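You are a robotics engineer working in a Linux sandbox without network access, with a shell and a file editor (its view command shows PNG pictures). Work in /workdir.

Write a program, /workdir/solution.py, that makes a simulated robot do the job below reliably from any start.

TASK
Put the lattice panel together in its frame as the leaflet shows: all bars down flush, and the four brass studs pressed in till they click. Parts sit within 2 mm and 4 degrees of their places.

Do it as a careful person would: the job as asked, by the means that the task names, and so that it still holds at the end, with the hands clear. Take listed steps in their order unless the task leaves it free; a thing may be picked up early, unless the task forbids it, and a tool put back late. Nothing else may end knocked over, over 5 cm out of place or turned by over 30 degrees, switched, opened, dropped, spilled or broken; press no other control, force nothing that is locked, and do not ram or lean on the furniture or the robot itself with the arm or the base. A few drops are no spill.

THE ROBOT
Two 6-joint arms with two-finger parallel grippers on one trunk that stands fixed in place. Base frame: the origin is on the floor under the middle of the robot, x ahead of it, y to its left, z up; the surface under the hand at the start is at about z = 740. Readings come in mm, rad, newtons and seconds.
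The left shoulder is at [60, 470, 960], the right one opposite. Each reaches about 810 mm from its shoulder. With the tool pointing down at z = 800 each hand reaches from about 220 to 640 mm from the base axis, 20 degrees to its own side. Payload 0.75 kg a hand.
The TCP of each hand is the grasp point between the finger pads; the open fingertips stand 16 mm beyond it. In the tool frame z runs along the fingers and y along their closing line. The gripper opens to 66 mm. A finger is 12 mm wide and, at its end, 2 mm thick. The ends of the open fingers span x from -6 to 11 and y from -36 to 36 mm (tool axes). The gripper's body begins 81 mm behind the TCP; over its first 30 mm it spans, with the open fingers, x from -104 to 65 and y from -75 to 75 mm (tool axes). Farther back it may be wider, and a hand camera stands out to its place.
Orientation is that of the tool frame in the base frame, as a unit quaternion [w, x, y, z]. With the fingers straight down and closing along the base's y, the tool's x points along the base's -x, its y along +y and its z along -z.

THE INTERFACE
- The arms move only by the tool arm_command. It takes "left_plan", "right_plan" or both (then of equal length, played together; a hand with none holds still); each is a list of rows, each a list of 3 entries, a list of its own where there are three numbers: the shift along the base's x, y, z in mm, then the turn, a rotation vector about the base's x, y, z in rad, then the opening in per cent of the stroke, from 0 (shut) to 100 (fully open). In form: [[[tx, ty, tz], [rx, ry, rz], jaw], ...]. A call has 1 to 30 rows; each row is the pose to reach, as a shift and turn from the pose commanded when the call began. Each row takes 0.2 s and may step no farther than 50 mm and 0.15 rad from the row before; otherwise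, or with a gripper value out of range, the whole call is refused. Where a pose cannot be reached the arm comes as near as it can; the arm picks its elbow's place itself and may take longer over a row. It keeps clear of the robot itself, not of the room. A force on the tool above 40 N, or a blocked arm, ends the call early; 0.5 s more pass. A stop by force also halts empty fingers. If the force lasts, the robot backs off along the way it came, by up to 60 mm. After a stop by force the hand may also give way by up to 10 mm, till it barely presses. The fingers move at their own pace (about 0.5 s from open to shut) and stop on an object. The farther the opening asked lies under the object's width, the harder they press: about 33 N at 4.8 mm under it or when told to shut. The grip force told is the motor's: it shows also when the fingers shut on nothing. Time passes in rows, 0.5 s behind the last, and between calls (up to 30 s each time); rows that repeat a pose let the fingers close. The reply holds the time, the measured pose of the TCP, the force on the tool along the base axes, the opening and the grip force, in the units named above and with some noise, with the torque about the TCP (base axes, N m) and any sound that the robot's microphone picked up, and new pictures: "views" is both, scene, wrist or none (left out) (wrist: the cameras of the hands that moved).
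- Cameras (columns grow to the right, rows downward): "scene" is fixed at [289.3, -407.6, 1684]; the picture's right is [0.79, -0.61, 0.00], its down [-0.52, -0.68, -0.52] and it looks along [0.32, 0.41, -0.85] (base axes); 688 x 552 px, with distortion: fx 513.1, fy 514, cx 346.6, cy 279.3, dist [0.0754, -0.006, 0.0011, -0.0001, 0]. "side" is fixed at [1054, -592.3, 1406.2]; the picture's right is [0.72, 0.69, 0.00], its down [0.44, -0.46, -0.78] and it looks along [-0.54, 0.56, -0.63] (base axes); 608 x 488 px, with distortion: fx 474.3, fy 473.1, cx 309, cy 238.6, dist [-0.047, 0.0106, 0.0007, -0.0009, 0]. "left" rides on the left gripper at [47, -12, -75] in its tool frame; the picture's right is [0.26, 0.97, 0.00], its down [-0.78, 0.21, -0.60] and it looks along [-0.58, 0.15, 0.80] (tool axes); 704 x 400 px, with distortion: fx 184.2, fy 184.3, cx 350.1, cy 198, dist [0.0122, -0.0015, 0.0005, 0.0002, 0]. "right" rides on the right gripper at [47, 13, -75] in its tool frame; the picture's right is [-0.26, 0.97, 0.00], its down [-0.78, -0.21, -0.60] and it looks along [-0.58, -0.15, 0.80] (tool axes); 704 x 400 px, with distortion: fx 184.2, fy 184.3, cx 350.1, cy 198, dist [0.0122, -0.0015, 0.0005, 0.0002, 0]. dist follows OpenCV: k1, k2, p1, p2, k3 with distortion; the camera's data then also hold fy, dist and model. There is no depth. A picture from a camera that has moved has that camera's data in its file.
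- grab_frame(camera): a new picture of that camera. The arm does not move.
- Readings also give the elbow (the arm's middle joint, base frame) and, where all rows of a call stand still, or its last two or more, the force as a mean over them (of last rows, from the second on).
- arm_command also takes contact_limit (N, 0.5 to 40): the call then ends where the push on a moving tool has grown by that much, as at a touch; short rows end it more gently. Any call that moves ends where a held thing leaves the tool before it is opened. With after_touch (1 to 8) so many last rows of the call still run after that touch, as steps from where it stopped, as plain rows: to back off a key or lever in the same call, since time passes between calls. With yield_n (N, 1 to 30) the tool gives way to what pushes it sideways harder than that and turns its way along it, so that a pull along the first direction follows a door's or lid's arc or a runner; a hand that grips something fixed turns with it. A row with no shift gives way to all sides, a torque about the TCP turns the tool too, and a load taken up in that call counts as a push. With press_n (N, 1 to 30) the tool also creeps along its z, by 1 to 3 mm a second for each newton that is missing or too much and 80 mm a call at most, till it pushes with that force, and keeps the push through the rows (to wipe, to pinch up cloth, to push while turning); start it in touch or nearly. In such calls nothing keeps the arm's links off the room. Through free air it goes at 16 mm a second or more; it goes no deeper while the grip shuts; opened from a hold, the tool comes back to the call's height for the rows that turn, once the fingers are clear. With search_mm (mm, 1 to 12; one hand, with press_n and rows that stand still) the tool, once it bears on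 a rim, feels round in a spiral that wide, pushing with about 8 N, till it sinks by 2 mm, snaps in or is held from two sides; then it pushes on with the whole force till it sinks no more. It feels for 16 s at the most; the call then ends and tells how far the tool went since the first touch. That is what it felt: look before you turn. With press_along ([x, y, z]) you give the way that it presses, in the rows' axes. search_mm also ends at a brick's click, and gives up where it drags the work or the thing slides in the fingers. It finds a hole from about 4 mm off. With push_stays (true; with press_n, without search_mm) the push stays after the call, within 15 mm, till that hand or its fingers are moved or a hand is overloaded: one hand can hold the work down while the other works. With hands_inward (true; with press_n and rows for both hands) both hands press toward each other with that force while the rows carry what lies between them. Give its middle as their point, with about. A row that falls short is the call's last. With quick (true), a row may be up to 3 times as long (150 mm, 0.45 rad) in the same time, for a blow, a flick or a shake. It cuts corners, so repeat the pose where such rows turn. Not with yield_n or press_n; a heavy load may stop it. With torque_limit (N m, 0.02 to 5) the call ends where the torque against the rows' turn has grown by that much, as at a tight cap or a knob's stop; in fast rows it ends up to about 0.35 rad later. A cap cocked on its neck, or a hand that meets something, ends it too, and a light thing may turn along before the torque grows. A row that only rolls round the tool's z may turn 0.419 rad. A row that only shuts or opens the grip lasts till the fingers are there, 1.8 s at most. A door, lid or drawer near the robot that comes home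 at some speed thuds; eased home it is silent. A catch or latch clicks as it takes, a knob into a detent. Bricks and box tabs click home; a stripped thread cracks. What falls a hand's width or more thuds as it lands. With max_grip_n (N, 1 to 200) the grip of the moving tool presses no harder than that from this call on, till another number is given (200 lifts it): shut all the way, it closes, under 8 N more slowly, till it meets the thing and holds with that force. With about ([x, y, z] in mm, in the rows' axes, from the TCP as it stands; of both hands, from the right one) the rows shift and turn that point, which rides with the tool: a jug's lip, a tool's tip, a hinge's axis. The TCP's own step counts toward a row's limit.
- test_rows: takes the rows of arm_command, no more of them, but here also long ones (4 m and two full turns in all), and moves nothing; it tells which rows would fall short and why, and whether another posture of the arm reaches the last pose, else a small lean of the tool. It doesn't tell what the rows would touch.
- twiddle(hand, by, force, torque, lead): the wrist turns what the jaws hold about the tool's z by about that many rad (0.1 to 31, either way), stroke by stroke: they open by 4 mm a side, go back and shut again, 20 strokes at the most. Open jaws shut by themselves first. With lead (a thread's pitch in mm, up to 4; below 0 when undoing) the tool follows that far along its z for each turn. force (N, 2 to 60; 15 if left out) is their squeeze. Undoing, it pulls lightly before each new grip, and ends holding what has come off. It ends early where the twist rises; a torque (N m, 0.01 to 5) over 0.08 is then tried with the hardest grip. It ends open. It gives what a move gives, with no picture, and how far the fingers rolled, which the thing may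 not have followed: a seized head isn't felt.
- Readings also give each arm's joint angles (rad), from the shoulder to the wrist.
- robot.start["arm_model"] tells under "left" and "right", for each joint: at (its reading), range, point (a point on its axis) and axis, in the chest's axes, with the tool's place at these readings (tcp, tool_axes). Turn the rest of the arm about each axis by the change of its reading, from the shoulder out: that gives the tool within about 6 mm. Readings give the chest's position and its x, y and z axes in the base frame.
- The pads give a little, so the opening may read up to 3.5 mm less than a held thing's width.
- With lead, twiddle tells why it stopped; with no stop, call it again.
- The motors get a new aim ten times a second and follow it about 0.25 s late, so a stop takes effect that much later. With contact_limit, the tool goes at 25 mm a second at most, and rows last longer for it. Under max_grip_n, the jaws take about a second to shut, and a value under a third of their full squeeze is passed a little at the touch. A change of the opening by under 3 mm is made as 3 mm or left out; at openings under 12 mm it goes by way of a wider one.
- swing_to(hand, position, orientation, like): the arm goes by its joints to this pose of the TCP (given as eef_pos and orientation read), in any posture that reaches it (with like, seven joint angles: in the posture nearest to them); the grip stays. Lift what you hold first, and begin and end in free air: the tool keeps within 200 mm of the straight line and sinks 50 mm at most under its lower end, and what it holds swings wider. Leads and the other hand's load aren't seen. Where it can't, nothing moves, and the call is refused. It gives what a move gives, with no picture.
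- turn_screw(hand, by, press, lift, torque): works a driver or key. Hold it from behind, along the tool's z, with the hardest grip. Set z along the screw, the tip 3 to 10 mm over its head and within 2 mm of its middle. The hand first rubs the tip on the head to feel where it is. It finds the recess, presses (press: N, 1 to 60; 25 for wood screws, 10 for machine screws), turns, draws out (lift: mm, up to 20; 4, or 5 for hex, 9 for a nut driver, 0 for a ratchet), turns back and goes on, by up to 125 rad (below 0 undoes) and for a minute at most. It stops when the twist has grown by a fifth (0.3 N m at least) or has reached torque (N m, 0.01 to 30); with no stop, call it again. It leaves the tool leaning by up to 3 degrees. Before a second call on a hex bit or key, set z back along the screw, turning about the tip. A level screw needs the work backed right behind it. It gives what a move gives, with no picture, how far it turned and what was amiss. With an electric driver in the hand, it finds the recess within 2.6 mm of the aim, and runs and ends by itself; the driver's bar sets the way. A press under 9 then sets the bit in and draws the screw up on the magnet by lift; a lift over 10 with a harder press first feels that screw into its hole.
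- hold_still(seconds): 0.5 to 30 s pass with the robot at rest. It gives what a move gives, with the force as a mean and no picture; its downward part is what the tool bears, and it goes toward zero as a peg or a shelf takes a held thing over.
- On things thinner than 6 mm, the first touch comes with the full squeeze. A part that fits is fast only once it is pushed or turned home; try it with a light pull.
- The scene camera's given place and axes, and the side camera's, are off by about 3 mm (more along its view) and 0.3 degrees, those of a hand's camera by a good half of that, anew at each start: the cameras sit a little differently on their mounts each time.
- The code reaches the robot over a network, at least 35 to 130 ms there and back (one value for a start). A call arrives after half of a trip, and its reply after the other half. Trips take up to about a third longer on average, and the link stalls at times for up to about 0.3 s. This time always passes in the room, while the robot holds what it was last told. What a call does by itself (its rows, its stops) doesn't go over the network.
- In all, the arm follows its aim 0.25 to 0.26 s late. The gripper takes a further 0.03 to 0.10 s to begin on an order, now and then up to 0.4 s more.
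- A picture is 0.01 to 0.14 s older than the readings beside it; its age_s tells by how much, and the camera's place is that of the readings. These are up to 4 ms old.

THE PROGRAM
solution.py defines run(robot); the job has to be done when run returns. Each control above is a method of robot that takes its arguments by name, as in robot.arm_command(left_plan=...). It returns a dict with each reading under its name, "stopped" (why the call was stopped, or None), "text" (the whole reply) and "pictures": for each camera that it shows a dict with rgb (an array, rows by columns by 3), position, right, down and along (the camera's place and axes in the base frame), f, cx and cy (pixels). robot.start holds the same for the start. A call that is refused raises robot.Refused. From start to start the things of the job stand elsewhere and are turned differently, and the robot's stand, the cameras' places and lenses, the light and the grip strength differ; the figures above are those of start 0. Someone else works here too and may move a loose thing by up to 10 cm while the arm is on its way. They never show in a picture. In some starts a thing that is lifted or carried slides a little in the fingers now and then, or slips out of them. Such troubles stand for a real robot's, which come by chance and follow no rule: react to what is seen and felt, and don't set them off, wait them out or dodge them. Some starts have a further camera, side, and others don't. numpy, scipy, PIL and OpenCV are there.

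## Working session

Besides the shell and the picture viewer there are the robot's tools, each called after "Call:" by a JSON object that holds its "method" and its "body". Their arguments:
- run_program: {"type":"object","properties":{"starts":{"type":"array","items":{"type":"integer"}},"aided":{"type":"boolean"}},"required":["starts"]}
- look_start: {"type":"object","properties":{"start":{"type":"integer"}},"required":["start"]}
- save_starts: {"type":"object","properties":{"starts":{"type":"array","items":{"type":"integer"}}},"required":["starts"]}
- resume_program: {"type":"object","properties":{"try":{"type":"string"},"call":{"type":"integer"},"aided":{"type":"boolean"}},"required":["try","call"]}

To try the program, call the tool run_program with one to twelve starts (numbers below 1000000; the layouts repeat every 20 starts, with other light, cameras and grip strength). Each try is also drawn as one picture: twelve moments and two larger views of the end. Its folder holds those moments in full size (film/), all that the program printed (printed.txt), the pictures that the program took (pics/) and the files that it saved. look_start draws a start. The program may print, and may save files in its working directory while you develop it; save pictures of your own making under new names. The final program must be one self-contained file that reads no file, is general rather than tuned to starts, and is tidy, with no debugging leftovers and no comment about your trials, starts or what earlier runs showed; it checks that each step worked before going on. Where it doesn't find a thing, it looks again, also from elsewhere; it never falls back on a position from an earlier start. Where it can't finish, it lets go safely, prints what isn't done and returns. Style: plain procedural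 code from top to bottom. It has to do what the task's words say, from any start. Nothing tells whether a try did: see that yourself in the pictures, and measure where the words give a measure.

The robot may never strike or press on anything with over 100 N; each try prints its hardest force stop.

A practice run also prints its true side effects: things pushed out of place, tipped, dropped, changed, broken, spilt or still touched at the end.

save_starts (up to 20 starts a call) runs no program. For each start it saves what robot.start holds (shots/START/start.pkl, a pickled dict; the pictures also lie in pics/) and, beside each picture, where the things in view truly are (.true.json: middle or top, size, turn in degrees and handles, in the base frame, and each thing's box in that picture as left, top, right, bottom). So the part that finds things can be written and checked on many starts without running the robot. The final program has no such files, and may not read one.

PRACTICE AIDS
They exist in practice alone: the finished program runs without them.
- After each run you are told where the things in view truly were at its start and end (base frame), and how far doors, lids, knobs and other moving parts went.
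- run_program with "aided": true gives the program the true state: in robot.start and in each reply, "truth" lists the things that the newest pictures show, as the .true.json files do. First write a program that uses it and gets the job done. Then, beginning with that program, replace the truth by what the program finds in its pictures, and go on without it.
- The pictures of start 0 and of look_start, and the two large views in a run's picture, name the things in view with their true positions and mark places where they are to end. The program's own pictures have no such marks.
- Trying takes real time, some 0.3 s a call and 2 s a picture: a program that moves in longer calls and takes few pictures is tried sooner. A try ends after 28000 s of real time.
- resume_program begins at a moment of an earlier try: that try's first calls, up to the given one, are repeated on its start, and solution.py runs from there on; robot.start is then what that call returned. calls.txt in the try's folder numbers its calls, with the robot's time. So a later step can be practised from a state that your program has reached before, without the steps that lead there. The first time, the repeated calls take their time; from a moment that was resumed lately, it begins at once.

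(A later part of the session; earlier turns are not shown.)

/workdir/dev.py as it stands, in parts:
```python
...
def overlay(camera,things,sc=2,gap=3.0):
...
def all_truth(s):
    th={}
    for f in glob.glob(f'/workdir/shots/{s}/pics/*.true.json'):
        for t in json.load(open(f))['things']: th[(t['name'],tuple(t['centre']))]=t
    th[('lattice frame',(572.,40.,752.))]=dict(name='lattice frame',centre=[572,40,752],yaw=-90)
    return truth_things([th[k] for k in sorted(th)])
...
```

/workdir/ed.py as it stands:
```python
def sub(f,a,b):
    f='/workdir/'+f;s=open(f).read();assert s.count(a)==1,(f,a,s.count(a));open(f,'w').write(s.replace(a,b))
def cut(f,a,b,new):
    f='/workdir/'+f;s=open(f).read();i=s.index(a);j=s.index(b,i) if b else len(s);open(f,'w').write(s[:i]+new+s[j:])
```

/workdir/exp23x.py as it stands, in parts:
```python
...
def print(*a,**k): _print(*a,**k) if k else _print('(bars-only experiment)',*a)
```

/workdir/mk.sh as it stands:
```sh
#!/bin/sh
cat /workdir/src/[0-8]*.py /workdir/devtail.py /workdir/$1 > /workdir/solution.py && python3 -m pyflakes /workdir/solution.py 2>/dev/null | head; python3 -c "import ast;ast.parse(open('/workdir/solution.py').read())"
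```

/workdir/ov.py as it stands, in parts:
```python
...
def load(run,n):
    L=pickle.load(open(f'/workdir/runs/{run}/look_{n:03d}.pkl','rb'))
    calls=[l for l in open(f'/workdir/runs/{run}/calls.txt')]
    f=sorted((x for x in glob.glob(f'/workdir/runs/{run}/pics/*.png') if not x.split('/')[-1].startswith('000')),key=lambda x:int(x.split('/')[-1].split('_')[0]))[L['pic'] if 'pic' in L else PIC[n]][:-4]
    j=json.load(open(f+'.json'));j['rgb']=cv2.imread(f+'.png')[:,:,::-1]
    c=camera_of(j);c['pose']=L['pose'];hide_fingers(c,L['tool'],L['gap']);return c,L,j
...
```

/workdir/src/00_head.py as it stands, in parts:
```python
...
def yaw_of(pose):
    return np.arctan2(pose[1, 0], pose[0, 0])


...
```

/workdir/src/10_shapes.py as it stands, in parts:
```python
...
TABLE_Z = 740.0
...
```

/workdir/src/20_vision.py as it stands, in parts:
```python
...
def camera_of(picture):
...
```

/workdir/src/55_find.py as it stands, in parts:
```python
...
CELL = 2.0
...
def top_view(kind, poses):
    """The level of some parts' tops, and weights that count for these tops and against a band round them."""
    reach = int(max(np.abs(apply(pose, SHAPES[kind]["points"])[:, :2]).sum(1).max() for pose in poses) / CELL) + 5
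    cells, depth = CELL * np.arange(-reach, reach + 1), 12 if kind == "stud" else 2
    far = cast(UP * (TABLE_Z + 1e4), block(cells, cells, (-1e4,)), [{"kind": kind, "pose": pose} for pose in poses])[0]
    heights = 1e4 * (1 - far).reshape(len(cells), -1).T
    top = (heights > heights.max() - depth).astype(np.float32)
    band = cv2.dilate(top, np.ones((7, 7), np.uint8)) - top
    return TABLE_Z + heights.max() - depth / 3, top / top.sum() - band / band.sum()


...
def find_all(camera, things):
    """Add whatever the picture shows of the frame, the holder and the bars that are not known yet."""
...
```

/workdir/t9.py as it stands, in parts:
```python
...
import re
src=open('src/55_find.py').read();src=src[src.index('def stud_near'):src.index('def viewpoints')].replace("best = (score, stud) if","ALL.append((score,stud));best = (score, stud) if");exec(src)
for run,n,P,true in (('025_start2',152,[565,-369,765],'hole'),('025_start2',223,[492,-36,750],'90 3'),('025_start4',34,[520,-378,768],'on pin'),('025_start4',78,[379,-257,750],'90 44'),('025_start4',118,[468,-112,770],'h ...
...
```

```bash
cd /workdir; cat t5.py; cat devtail.py; cat tv.sh; ./mk.sh exp22.py; time python3 t5.py scene 0 1 2 3 4 5 6 7 8 9 10 11 12 13 14 15 16 17 18 19
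```

```text
exec(open('/workdir/dev.py').read())
for st in map(int,sys.argv[2:]):
    s=pickle.load(open(f'shots/{st}/start.pkl','rb'));c=camera_of(s['pictures'][sys.argv[1]]);T=all_truth(st)
    th=[];t0=time.time();find_all(c,th)
    F=[t for t in T if t['kind']=='frame'][0]['pose']@inverse(th[0]['pose'])
    o=''
    for t in th[1:]:
        p=F@t['pose'];L=[u for u in T if u['kind']==t['kind']]
        d=min(length(u['pose'][:2,3]-p[:2,3]) for u in L) if L else length(p[:2,3]-[587,-380])
        o+=' %s%.0f%s'%(t['kind'][:2],d,('/%.2f'%t['match'] if 'match' in t else '')+('R' if p[2,2]<.9 else ''))
    print(st,'%.1fs'%(time.time()-t0),'F %.2f'%th[0]['match'],th[0]['pose'][:2,3].round(),o)
import pickle as _pickle, time as _time
np.set_printoptions(linewidth=220,suppress=True,precision=1)
def tr(*a):
    with open('trace.txt','a') as f: print(*a,file=f)
class Rec:
    def __init__(s,robot): s.r=robot;s.start=robot.start;s.Refused=robot.Refused;s.n=0;s.t=0;s.pics=0
    def __getattr__(s,n):
        def f(**k):
            r=getattr(s.r,n)(**k);s.n+=1;s.pics+=len(r.get('pictures') or {});s.t=r.get('t',s.t)
            if r.get('stopped'): tr('   STOPPED call',s.n,r['stopped'])
            new={k for k in set(r)-set(s.start)-{'text','stopped','taken','pictures','truth','left_mean force','right_mean force'} if 'allow a turn' not in k and not k.startswith('stop')}
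            if new: tr('   KEYS call',s.n,{k:r[k] for k in new})
            import re
            m=re.search(r'[^\n]*(sound|click|thud)[^\n]*',r.get('text',''))
            if m: tr('   SOUND call',s.n,m.group(0)[:200])
            return r
        return f
def truth_things(L):
    out=[]
    for t in L:
        k={'long teak bar':'long','short ash bar':'short','brass stud':'stud','lattice frame':'frame'}.get(t['name'])
        if k:
            c=list(t['centre']); 
            if k=='stud': c[2]+=0
            out.append(dict(kind=k,pose=flat_pose(*c,np.radians(t['yaw'])),tilt=t.get('tilt')))
    return out
def overlay(camera,things,sc=1,gap=3.0):
    im=np.clip(camera['image']*140,0,255)[:,:,::-1].astype(np.uint8).copy()
    im[camera['hidden'],0]=np.minimum(im[camera['hidden'],0],215)+40
    im=cv2.resize(im,None,fx=sc,fy=sc,interpolation=cv2.INTER_CUBIC)
    e=edge_points(camera,things,gap)
    if len(e['owner']):
        px=edge_pixels(camera,things,e)[0]; s,x=edge_profiles(camera,e,px,2)
        ok=((s>.3)&(np.abs(x)<1)).any(1)
        for p,o in zip(px,ok):
            cv2.circle(im,tuple((((p+.5)*sc-.5)*8).round().astype(int).tolist()),6,(0,255,0) if o else (255,0,255),-1,cv2.LINE_AA,3)
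    return im
def rel(A,B):
    d=inverse(B)@A;return 'p %s r %s'%(d[:3,3].round(1),(turn_vector(d[:3,:3])*1000).round(0))
def plain(things): return [{k:v for k,v in t.items() if k!='arm'} for t in things]
FOCUS={}
_look=look
def look(arm,things,*a,**k):
    b=tool_pose(arm);before=_pickle.dumps(dict(arm={k:v for k,v in arm.items() if k not in('robot','reply')},things=plain(things)))
    c=_look(arm,things,*a,**k);d=difference(tool_pose(arm),b);n=arm['robot'].n
    s='  look %d %s m%.2f/%d shift %.1f %.0f'%(n,arm['hand'][0],c['match'],c['seen'],length(d[:3]),length(d[3:])*1000)
    for t in things:
        if t['state']=='held': s+=' held m%.2f/%d grip %s'%(t['match'],t['seen'],rel(inverse(t['grip']),t['hold']['pose']))
    if FOCUS:
        t=FOCUS['part'];P=FOCUS['place'];h=HALF_LENGTH[t['kind']];e=apply(inverse(P)@t['pose'],[[-h,0,0],[h,0,0]])
        s+=' | m%.2f/%d x %.1f y %s z %s'%(t['match'],t['seen'],e[:,0].mean(),e[:,1],e[:,2])
    tr(s,'F',arm['force'])
    _pickle.dump(dict(pic=arm['robot'].pics-1,before=before,pose=c['pose'],things=plain(things),gap=arm['gap'],tool=tool_pose(arm),hand=arm['hand']),open('look_%03d.pkl'%n,'wb'))
    return c
_settle=settle
def settle(arm,goal,place,limits,reach=0.0,**k):
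    n=arm['robot'].n;r=_settle(arm,goal,place,limits,reach,**k);ends=apply(place,[[reach,0,0],[-reach,0,0]])
    miss=(apply(tool_pose(arm)@inverse(goal),ends)-ends)@place[:3,:3]
    tr('  settle',arm['robot'].n-n,r,miss.ravel());return r
def start_things(robot):
    th=truth_things(robot.start['truth'])
    th=[dict(kind='frame',pose=flat_pose(572,40,752,-np.pi/2))]+[t for t in th if t['kind']!='frame']
    for t in th: t['state']='fixed' if t['kind']=='frame' else 'loose'
    return th
def truth_now(robot):
    return truth_things(robot.grab_frame(camera='scene').get('truth',[])+robot.grab_frame(camera='side').get('truth',[]))
def truth_of(robot,part,cam='scene'):
    L=[t for t in truth_things(robot.grab_frame(camera=cam).get('truth',[])) if t['kind']==part['kind']]
    if not L: return None
    t=min(L,key=lambda t:length(t['pose'][:3,3]-part['pose'][:3,3]));tr('  TRUTH',t['pose'][:3,3],'yaw %.0f'%np.degrees(yaw_of(t['pose'])),'tilt',t['tilt']);return t
def desc(h):
    T=h['take'];z=T[:3,2]
    return '%s k=%d lean=%.0f head=%.0f'%('tooth' if h['across'][0] else 'side',round(h['pads'][0]/42),np.degrees(np.arccos(-h['pose'][2,2])),np.degrees(np.arctan2(-h['pose'][1,0],-h['pose'][0,0])))+(' roll=%.0f'%np.degrees(np.arcsin(T[2,1])) if abs(T[2,1])>.01 else '')
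DRV=[]
_drive=drive
def drive(arm,path,*a,**k):
    before=arm['joints'].copy();r=_drive(arm,path,*a,**k)
    DRV.append(dict(h=arm['hand'],before=before,path=np.array(path),after=arm['joints'].copy(),lag=arm['lag'].copy(),ok=r,aim=arm['aim'].copy(),n=arm['robot'].n));return r
def save_all(): _pickle.dump(DRV,open('drv.pkl','wb'))
def tool(p,yaw,lean,roll=0):
    d=np.radians
    return pose_of(p,turn([0,0,d(yaw)])@turn([d(roll),0,0])@turn([0,-d(lean),0])@np.diag([-1.,1,-1]))

_refit=refit
def refit(camera,things,thing,guesses,spread,*a,**k):
    r=_refit(camera,things,thing,guesses,spread,*a,**k)
    if thing['kind']=='stud' and 'pose' not in thing: return r
    s='  refit m%.2f/%d'%(r['match'],r['seen'])
    if FOCUS:
        P=FOCUS['place'];h=HALF_LENGTH[r['kind']];e=apply(inverse(P)@r['pose'],[[-h,0,0],[h,0,0]]);s+=' x %.1f y %s z %s'%(e[:,0].mean(),e[:,1],e[:,2])
    tr(s);return r
_move=move
def move(arm,*g,**k):
    r=_move(arm,*g,**k)
    if FOCUS and FOCUS['part']['state']=='held' and 'force' in k:
        t=FOCUS['part'];P=FOCUS['place'];h=HALF_LENGTH[t['kind']];e=apply(inverse(P)@tool_pose(arm)@t['grip'],[[-h,0,0],[h,0,0]]);tr('  moved',r,'x %.1f y %s z %s'%(e[:,0].mean(),e[:,1],e[:,2]))
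    elif not r: tr('  MOVE FAILED')
    return r
_send=send
def send(arm,aims,*a,**k):
    r=_send(arm,aims,*a,**k)
    if PRESS:
        d=difference(tool_pose(arm)@pose_of(UP*TIP),PRESS[0]@pose_of(UP*TIP));tr('    tip',d[:3],'rot',(d[3:]*1e3).round(0),'F',arm['force'])
    return r
PRESS=[]
_press=press
def press(arm,goal,forces):
    PRESS.append(goal);r=_press(arm,goal,forces);PRESS.clear();return r
#!/bin/sh
grep -E "^[A-Z]|took|TO |lowered|LOWER|home|HOME|FAILED|AGAIN|STOPPED|KEYS|heights|PRESS|FORGET|SOUND|TRUTH|missing \[" /workdir/runs/$1/trace.txt | cut -c1-${2:-200}
0 7.3s F 0.61 [575.  48.]  ho5/0.97 st5 st5 st5 st5 sh5/0.75 sh4/0.74 sh7/0.70 sh5/0.66 sh5/0.66 lo3/0.82 lo3/0.78 lo3/0.79 lo4/0.69
1 6.9s F 0.50 [565.  54.]  ho3/0.99 st3 st3 st2 st2 sh5/0.78 lo2/0.93 lo1/0.89 lo1/0.88 lo1/0.87
2 7.5s F 0.77 [578.  51.]  ho3/0.95 st3 st3 st4 st4 sh2/0.80 sh3/0.78 sh2/0.78 sh3/0.69 sh40/0.66 sh19/0.59 lo2/0.98 lo3/0.96 lo3/0.92 lo3/0.75
3 7.2s F 0.67 [571.  46.]  ho1/0.94 st1 st1 st0 st0 sh1/0.84 sh0/0.81 sh1/0.79 sh1/0.59 lo1/0.93 lo0/0.92 lo1/0.90 lo1/0.88
4 7.3s F 0.66 [581.  41.]  ho2/0.95 st2 st2 st2 st2 sh2/0.82 sh2/0.78 sh2/0.77 sh1/0.70 sh7/0.64 lo1/0.93 lo1/0.92 lo1/0.91 lo1/0.79
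5 7.3s F 0.57 [574.  39.]  ho1/1.00 st1 st1 st1 st1 sh0/0.82 sh1/0.76 sh0/0.68 sh0/0.64 lo1/1.00 lo1/0.78 lo1/0.75 lo1/0.76
6 7.1s F 0.66 [574.  34.]  ho1/0.99 st1 st1 st1 st1 sh0/0.82 sh2/0.77 sh1/0.77 lo0/0.94 lo1/0.93 lo0/0.92 lo1/0.90
7 7.3s F 0.65 [570.  39.]  ho1/0.97 st1 st1 st1 st1 sh1/0.82 sh1/0.82 sh1/0.78 sh10/0.70 sh8/0.63 lo1/0.96 lo1/0.92 lo0/0.92 lo1/0.92
8 7.5s F 0.87 [570.  48.]  ho3/1.00 st3 st3 st3 st3 sh2/0.79 sh4/0.83 sh4/0.80 sh3/0.79 lo1/0.94 lo3/0.93 lo2/0.93 lo2/0.93
9 7.5s F 0.69 [569.  47.]  ho2/0.88 st2 st2 st1 st1 sh2/0.94 sh3/0.78 sh3/0.80 sh3/0.80 sh3/0.79 sh2/0.72 lo1/0.94 lo1/0.93 lo2/0.91 lo2/0.90
10 7.4s F 0.87 [575.  49.]  ho2/0.99 st2 st2 st2 st2 sh2/0.94 sh2/0.81 sh3/0.76 sh3/0.75 sh3/0.72 sh3/0.62 lo1/0.93 lo1/0.93 lo1/0.91 lo1/0.91
11 7.3s F 0.74 [573.  39.]  ho1/0.96 st1 st1 st1 st1 sh1/0.79 sh0/0.75 sh0/0.74 lo1/0.99 lo1/0.92 lo1/0.75 lo8/0.73R
12 7.2s F 0.70 [580.  45.]  ho2/1.00 st2 st2 st2 st2 sh4/0.77 sh9/0.71 sh3/0.73 sh2/0.72 sh2/0.66 sh1/0.59 lo1/0.87 lo1/0.87 lo1/0.81 lo1/0.73
13 7.2s F 0.85 [576.  39.]  ho2/0.99 st2 st2 st3 st3 sh2/0.88 sh2/0.84 sh3/0.85 sh1/0.81 sh2/0.78 sh4/0.64 lo2/0.94 lo1/0.92 lo1/0.93 lo1/0.91
14 6.9s F 0.81 [572.  51.]  ho3/0.95 st4 st3 st3 st3 sh5/0.85 sh7/0.77 sh4/0.72 sh3/0.60 sh4/0.59 lo3/0.96 lo3/0.96 lo2/0.94 lo2/0.93
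15 7.0s F 0.66 [577.  43.]  ho1/0.96 st1 st1 st1 st1 sh1/0.81 sh2/0.78 sh1/0.81 sh2/0.79 sh1/0.71 sh2/0.66 lo1/0.96 lo0/0.95 lo0/0.93 lo1/0.93
16 7.1s F 0.82 [580.  45.]  ho1/0.95 st1 st1 st1 st2 sh934/0.84 sh2/0.81 sh2/0.77 sh17/0.69 sh3/0.70 sh2/0.67 lo1/0.93 lo0/0.93 lo0/0.90 lo0/0.90
17 6.8s F 0.86 [569.  39.]  ho2/0.99 st2 st2 st2 st2 sh1/0.80 sh3/0.73 sh3/0.71 sh3/0.69 lo1/0.95 lo1/0.94 lo1/0.94 lo1/0.92
18 7.1s F 0.79 [579.  42.]  ho1/0.95 st1 st1 st1 st1 sh928/0.84 sh21/0.87 sh2/0.78 sh1/0.74 sh54/0.67 sh1/0.67 lo1/0.93 lo0/0.93 lo1/0.91 lo0/0.91
19 6.8s F 0.88 [576.  43.]  ho1/0.93 st1 st1 st1 st1 sh1/0.88 sh1/0.88 sh1/0.83 sh10/0.65 lo0/0.96 lo0/0.94 lo0/0.93 lo1/0.93
real	2m25.862s
user	2m25.351s
sys	0m0.560s
```

```bash
cd /workdir; cat dev.py; cat > t11.py <<'EOF'
exec(open('/workdir/dev.py').read())
ims=[]
for st in map(int,sys.argv[1:]):
    s=pickle.load(open(f'shots/{st}/start.pkl','rb'));c=camera_of(s['pictures']['scene']);T=all_truth(st)
    th=[];find_all(c,th)
    for t in th: print(st,t['kind'],t['pose'][:3,3],'yaw %.0f'%np.degrees(yaw_of(t['pose'])),'z',t['pose'][2,2].round(2),t.get('match'),t.get('seen'))
    for t in T: print('   T',t['kind'],t['pose'][:3,3],'yaw %.0f'%np.degrees(yaw_of(t['pose'])))
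    ims.append(overlay(c,th,1))
cv2.imwrite('pics/o.png',np.hstack(ims))
EOF
python3 t11.py 16 18 11 | grep -v stud
```

```text
import glob,pickle,json,sys,time
for _f in sorted(glob.glob('/workdir/src/[0-8]*.py')): exec(compile(open(_f).read(),_f,'exec'))
np.set_printoptions(linewidth=200,suppress=True,precision=2)
def truth_things(L):
    out=[]
    for t in L:
        k={'long teak bar':'long','short ash bar':'short','brass stud':'stud','lattice frame':'frame'}.get(t['name'])
        if k:
            c=list(t['centre']); 
            if k=='stud': pass
            out.append(dict(kind=k,pose=flat_pose(*c,np.radians(t['yaw']))))
    return out
def overlay(camera,things,sc=2,gap=3.0):
    im=np.clip(camera['image']*140,0,255)[:,:,::-1].astype(np.uint8).copy()
    im[camera['hidden']]//=2; im[camera['hidden'],0]+=40
    im=cv2.resize(im,None,fx=sc,fy=sc,interpolation=cv2.INTER_CUBIC)
    e=edge_points(camera,things,gap)
    if len(e['owner']):
        px=edge_pixels(camera,things,e)[0]; s,x=edge_profiles(camera,e,px,2)
        ok=((s>.3)&(np.abs(x)<1)).any(1)
        for p,o in zip(px,ok):
            cv2.circle(im,tuple((((p+.5)*sc-.5)*8).round().astype(int).tolist()),6,(0,255,0) if o else (255,0,255),-1,cv2.LINE_AA,3)
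    return im
def all_truth(s):
    th={}
    for f in glob.glob(f'/workdir/shots/{s}/pics/*.true.json'):
        for t in json.load(open(f))['things']: th[(t['name'],tuple(t['centre']))]=t
    th[('lattice frame',(572.,40.,752.))]=dict(name='lattice frame',centre=[572,40,752],yaw=-90)
    return truth_things([th[k] for k in sorted(th)])
def plots(panels,path,cols=2,W=800,H=300):
    C=[(200,0,0),(0,0,220),(0,150,0),(0,0,0),(200,0,200),(0,160,200)];ims=[]
    for title,series in panels:
        im=np.full((H,W,3),255,np.uint8)
        series=[(np.arange(len(s)),np.asarray(s)) if not isinstance(s,tuple) else (np.asarray(s[0]),np.asarray(s[1])) for s in series]
        X=np.concatenate([s[0] for s in series]);Y=np.concatenate([s[1] for s in series])
        fx=lambda x:50+(x-X.min())/(np.ptp(X)+1e-9)*(W-60); fy=lambda y:H-20-(y-Y.min())/(np.ptp(Y)+1e-9)*(H-40)
        for y in np.linspace(Y.min(),Y.max(),5): cv2.line(im,(50,int(fy(y))),(W,int(fy(y))),(220,)*3);cv2.putText(im,'%.1f'%y,(0,int(fy(y))),0,.4,(0,0,0))
        for x in np.linspace(X.min(),X.max(),5): cv2.putText(im,'%.1f'%x,(int(fx(x))-25,H-4),0,.4,(0,0,0))
        for (x,y),c in zip(series,C*5):
            P=np.c_[fx(x),fy(y)].round().astype(np.int32);cv2.polylines(im,[P],False,c,1,cv2.LINE_AA)
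            for p in P:cv2.circle(im,tuple(p.tolist()),2,c,-1)
        cv2.putText(im,title,(60,14),0,.5,(0,0,0));ims.append(im)
    while len(ims)%cols:ims.append(ims[0]*0)
    cv2.imwrite(path,np.vstack([np.hstack(ims[i:i+cols]) for i in range(0,len(ims),cols)]))
16 frame [579.66  45.25 752.  ] yaw -90 z 1.0 0.8199566160520607 461
16 holder [ 594.45 -376.02  758.  ] yaw -0 z 1.0 0.9504950495049505 101
16 short [ 769.41 -564.44  752.  ] yaw 0 z 1.0 0.8434782608695652 115
16 short [667.31 398.36 752.  ] yaw 95 z 1.0 0.8070175438596491 57
16 short [710.16 391.87 752.  ] yaw 92 z 1.0 0.7719298245614035 57
16 short [442.88 393.79 752.  ] yaw 91 z 1.0 0.6867469879518072 83
16 short [571.25 350.99 752.  ] yaw 90 z 1.0 0.7049180327868853 61
16 short [619.64 366.   752.  ] yaw 88 z 1.0 0.6721311475409836 61
16 long [ 620.29 -320.43  752.  ] yaw 3 z 1.0 0.9329268292682927 164
16 long [ 600.94 -272.93  752.  ] yaw 177 z 1.0 0.9272727272727272 165
16 long [ 530.84 -209.94  752.  ] yaw 1 z 1.0 0.9024390243902439 164
16 long [ 642.83 -170.1   752.  ] yaw 3 z 1.0 0.9038461538461539 156
   T frame [572.  40. 752.] yaw -90
   T long [ 523. -215.  752.] yaw 1
   T long [ 593. -278.  752.] yaw -3
   T long [ 612. -325.  752.] yaw 3
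   T long [ 635. -175.  752.] yaw 3
   T short [435. 372. 752.] yaw -89
   T short [521. 426. 752.] yaw -93
   T short [564. 343. 752.] yaw -90
   T short [612. 359. 752.] yaw -92
   T short [660. 391. 752.] yaw -85
   T short [702. 385. 752.] yaw -88
18 frame [579.16  41.62 752.  ] yaw -90 z 1.0 0.7875536480686696 466
18 holder [ 593.25 -378.55  758.  ] yaw -0 z 1.0 0.9523809523809523 105
18 short [ 795.64 -566.79  752.  ] yaw -0 z 1.0 0.8392857142857143 112
18 short [483.97 379.11 752.  ] yaw 83 z 1.0 0.8674698795180723 83
18 short [600.01 341.06 752.  ] yaw 84 z 1.0 0.7804878048780488 82
18 short [540.84 384.09 752.  ] yaw 98 z 1.0 0.7377049180327869 61
18 short [390.94 341.48 752.  ] yaw 88 z 1.0 0.6705882352941176 85
18 short [745.26 388.35 752.  ] yaw 118 z 1.0 0.6666666666666666 66
18 long [ 600.7  -324.54  752.  ] yaw 175 z 1.0 0.9261363636363636 176
18 long [ 594.84 -226.32  752.  ] yaw 177 z 1.0 0.9289940828402367 169
18 long [ 597.56 -267.26  752.  ] yaw 179 z 1.0 0.9075144508670521 173
18 long [ 619.84 -180.18  752.  ] yaw -0 z 1.0 0.9135802469135802 162
   T frame [572.  40. 752.] yaw -90
   T long [ 588. -228.  752.] yaw -3
   T long [ 591. -269.  752.] yaw -2
   T long [ 594. -326.  752.] yaw -5
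   T long [ 613. -182.  752.] yaw -1
   T short [381. 286. 752.] yaw -92
   T short [474. 357. 752.] yaw -97
   T short [534. 382. 752.] yaw -82
   T short [592. 338. 752.] yaw -96
   T short [638. 369. 752.] yaw -92
   T short [737. 386. 752.] yaw -61
11 frame [572.72  39.25 752.  ] yaw -90 z 1.0 0.7353535353535353 495
11 holder [ 590.35 -381.71  758.  ] yaw 0 z 1.0 0.9560439560439561 91
11 short [707.69 385.86 752.  ] yaw 101 z 1.0 0.7894736842105263 95
11 short [612.04 362.74 752.  ] yaw 92 z 1.0 0.75 92
11 short [649.19 348.95 752.  ] yaw 89 z 1.0 0.7391304347826086 92
11 long [ 626.23 -189.26  752.  ] yaw 177 z 1.0 0.9851485148514851 202
11 long [ 590.29 -237.98  752.  ] yaw 177 z 1.0 0.9219512195121952 205
11 long [ 615.04 -275.75  752.  ] yaw 1 z 1.0 0.75 204
11 long [ 496.67 -327.55  752.  ] yaw 2 z -1.0 0.7292817679558011 181
   T frame [572.  40. 752.] yaw -90
   T long [ 502. -326.  752.] yaw 2
   T long [ 588. -236.  752.] yaw -3
   T long [ 612. -274.  752.] yaw 0
   T long [ 624. -188.  752.] yaw -3
   T short [378. 309. 752.] yaw -114
   T short [491. 340. 752.] yaw -74
   T short [575. 343. 752.] yaw -89
   T short [613. 363. 752.] yaw -88
   T short [650. 349. 752.] yaw -91
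   T short [709. 385. 752.] yaw -80
```

View /workdir/pics/o.png

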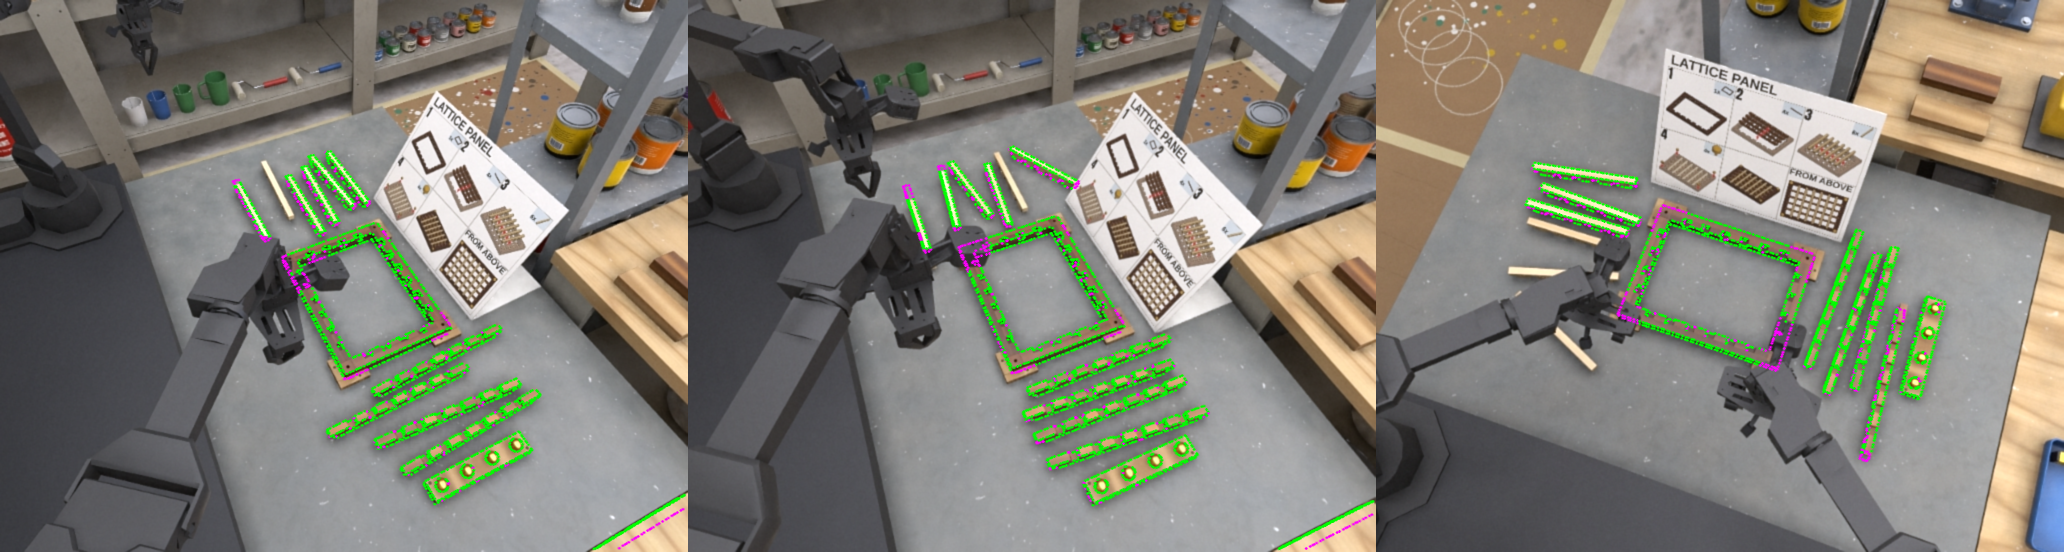

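```bash
cd /workdir; cp -r src bak/src_026; python3 - <<'EOF'
from ed import *
f='src/55_find.py'
sub(f,'''[:, :2]).sum(1).max() for pose in poses) / CELL) + 5''','''[:, :2]).sum(1).max() for pose in poses) / CELL) + 7''')
sub(f,'''    band = cv2.dilate(top, np.ones((7, 7), np.uint8)) - top
    return TABLE_Z + heights.max() - depth / 3, top / top.sum() - band / band.sum()''','''    band = cv2.dilate(top, np.ones((11, 11), np.uint8)) - cv2.dilate(top, np.ones((5, 5), np.uint8))
    return TABLE_Z + heights.max() - depth / 3, top / top.sum() - 1.8 * band / band.sum()''')
EOF
(python3 t5.py scene 0 1 2 3 4 5 6 7 8 9 > /tmp/a.txt &  python3 t5.py scene 10 11 12 13 14 15 16 17 18 19 > /tmp/b.txt; wait); cat /tmp/a.txt /tmp/b.txt
```

```text
0 7.0s F 0.61 [575.  48.]  ho5/0.97 st5 st5 st5 st5 sh5/0.75 sh4/0.74 sh7/0.70 sh5/0.66 sh5/0.66 lo3/0.80 lo3/0.81 lo3/0.80 lo4/0.70
1 7.4s F 0.50 [565.  54.]  ho3/0.99 st3 st3 st2 st2 sh5/0.77 lo2/0.93 lo1/0.89 lo1/0.89 lo1/0.87
2 8.0s F 0.77 [578.  51.]  ho3/0.95 st3 st3 st4 st4 sh2/0.80 sh3/0.78 sh2/0.78 sh3/0.69 sh40/0.66 sh19/0.59 lo2/0.98 lo3/0.96 lo3/0.91 lo3/0.69
3 7.6s F 0.67 [571.  46.]  ho0/0.94 st1 st1 st0 st0 sh1/0.84 sh0/0.81 sh1/0.79 sh1/0.59 lo1/0.93 lo0/0.92 lo1/0.89 lo1/0.88
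4 7.6s F 0.66 [581.  41.]  ho2/0.95 st2 st2 st2 st2 sh2/0.82 sh2/0.78 sh1/0.77 sh1/0.72 sh6/0.64 lo2/0.93 lo1/0.91 lo1/0.91 lo1/0.79
5 7.7s F 0.57 [574.  39.]  ho1/1.00 st1 st1 st1 st1 sh0/0.82 sh1/0.76 sh1/0.67 sh0/0.64 lo1/1.00 lo1/0.78 lo1/0.76 lo1/0.76
6 7.9s F 0.66 [574.  34.]  ho1/0.99 st1 st1 st1 st1 sh2/0.80 sh1/0.79 sh1/0.77 lo0/0.93 lo1/0.93 lo0/0.92 lo1/0.91
7 7.8s F 0.65 [570.  39.]  ho1/0.97 st1 st1 st1 st1 sh1/0.84 sh1/0.82 sh1/0.78 sh10/0.70 sh7/0.64 lo1/0.96 lo0/0.93 lo1/0.92 lo0/0.92
8 8.4s F 0.87 [570.  48.]  ho3/1.00 st3 st3 st3 st3 sh2/0.79 sh4/0.83 sh4/0.80 sh3/0.79 lo1/0.94 lo3/0.93 lo2/0.93 lo2/0.93
9 7.6s F 0.69 [569.  47.]  ho2/0.88 st2 st2 st1 st1 sh2/0.94 sh3/0.78 sh3/0.80 sh3/0.80 sh3/0.79 sh2/0.72 lo1/0.92 lo1/0.92 lo2/0.91 lo2/0.91
10 6.9s F 0.87 [575.  49.]  ho2/0.99 st2 st2 st2 st2 sh2/0.94 sh2/0.81 sh3/0.76 sh3/0.75 sh3/0.72 sh3/0.62 lo1/0.93 lo1/0.91 lo1/0.92 lo1/0.91
11 7.6s F 0.74 [573.  39.]  ho1/0.96 st1 st1 st1 st1 sh1/0.79 sh0/0.75 sh0/0.74 lo1/0.98 lo1/0.92 lo1/0.72 lo1/0.65
12 7.9s F 0.70 [580.  45.]  ho2/1.00 st2 st2 st2 st2 sh4/0.77 sh9/0.71 sh3/0.73 sh2/0.72 sh2/0.66 sh2/0.57 lo1/0.86 lo1/0.86 lo0/0.81 lo1/0.74
13 7.7s F 0.85 [576.  39.]  ho2/0.99 st2 st2 st3 st3 sh3/0.88 sh2/0.84 sh3/0.85 sh3/0.76 sh3/0.74 sh4/0.64 lo2/0.94 lo1/0.92 lo1/0.93 lo1/0.91
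14 7.8s F 0.81 [572.  51.]  ho3/0.95 st4 st4 st3 st3 sh5/0.85 sh7/0.77 sh3/0.72 sh3/0.60 sh3/0.57 lo3/0.96 lo3/0.95 lo2/0.94 lo2/0.93
15 7.4s F 0.66 [577.  43.]  ho1/0.96 st1 st1 st1 st1 sh1/0.81 sh2/0.78 sh1/0.81 sh2/0.79 sh1/0.71 sh2/0.66 lo1/0.96 lo0/0.94 lo1/0.93 lo1/0.93
16 7.8s F 0.82 [580.  45.]  ho1/0.95 st1 st1 st2 st2 sh2/0.81 sh2/0.77 sh11/0.67 sh3/0.70 sh2/0.67 sh1/0.58 lo1/0.93 lo0/0.92 lo0/0.92 lo0/0.91
17 7.6s F 0.86 [569.  39.]  ho2/0.99 st2 st2 st2 st2 sh2/0.80 sh3/0.73 sh3/0.71 sh3/0.69 lo1/0.94 lo1/0.94 lo1/0.94 lo1/0.92
18 7.9s F 0.78 [579.  42.]  ho1/0.95 st1 st1 st1 st1 sh21/0.87 sh2/0.78 sh0/0.74 sh54/0.67 sh1/0.67 sh1/0.64 lo1/0.93 lo0/0.92 lo1/0.90 lo0/0.90
19 7.7s F 0.88 [576.  43.]  ho1/0.93 st1 st1 st1 st1 sh1/0.88 sh1/0.88 sh1/0.83 sh9/0.62 sh11/0.58 lo0/0.96 lo0/0.94 lo0/0.93 lo1/0.93
```

```bash
cd /workdir; ./mk.sh exp22.py
```

```text
(no output)
```

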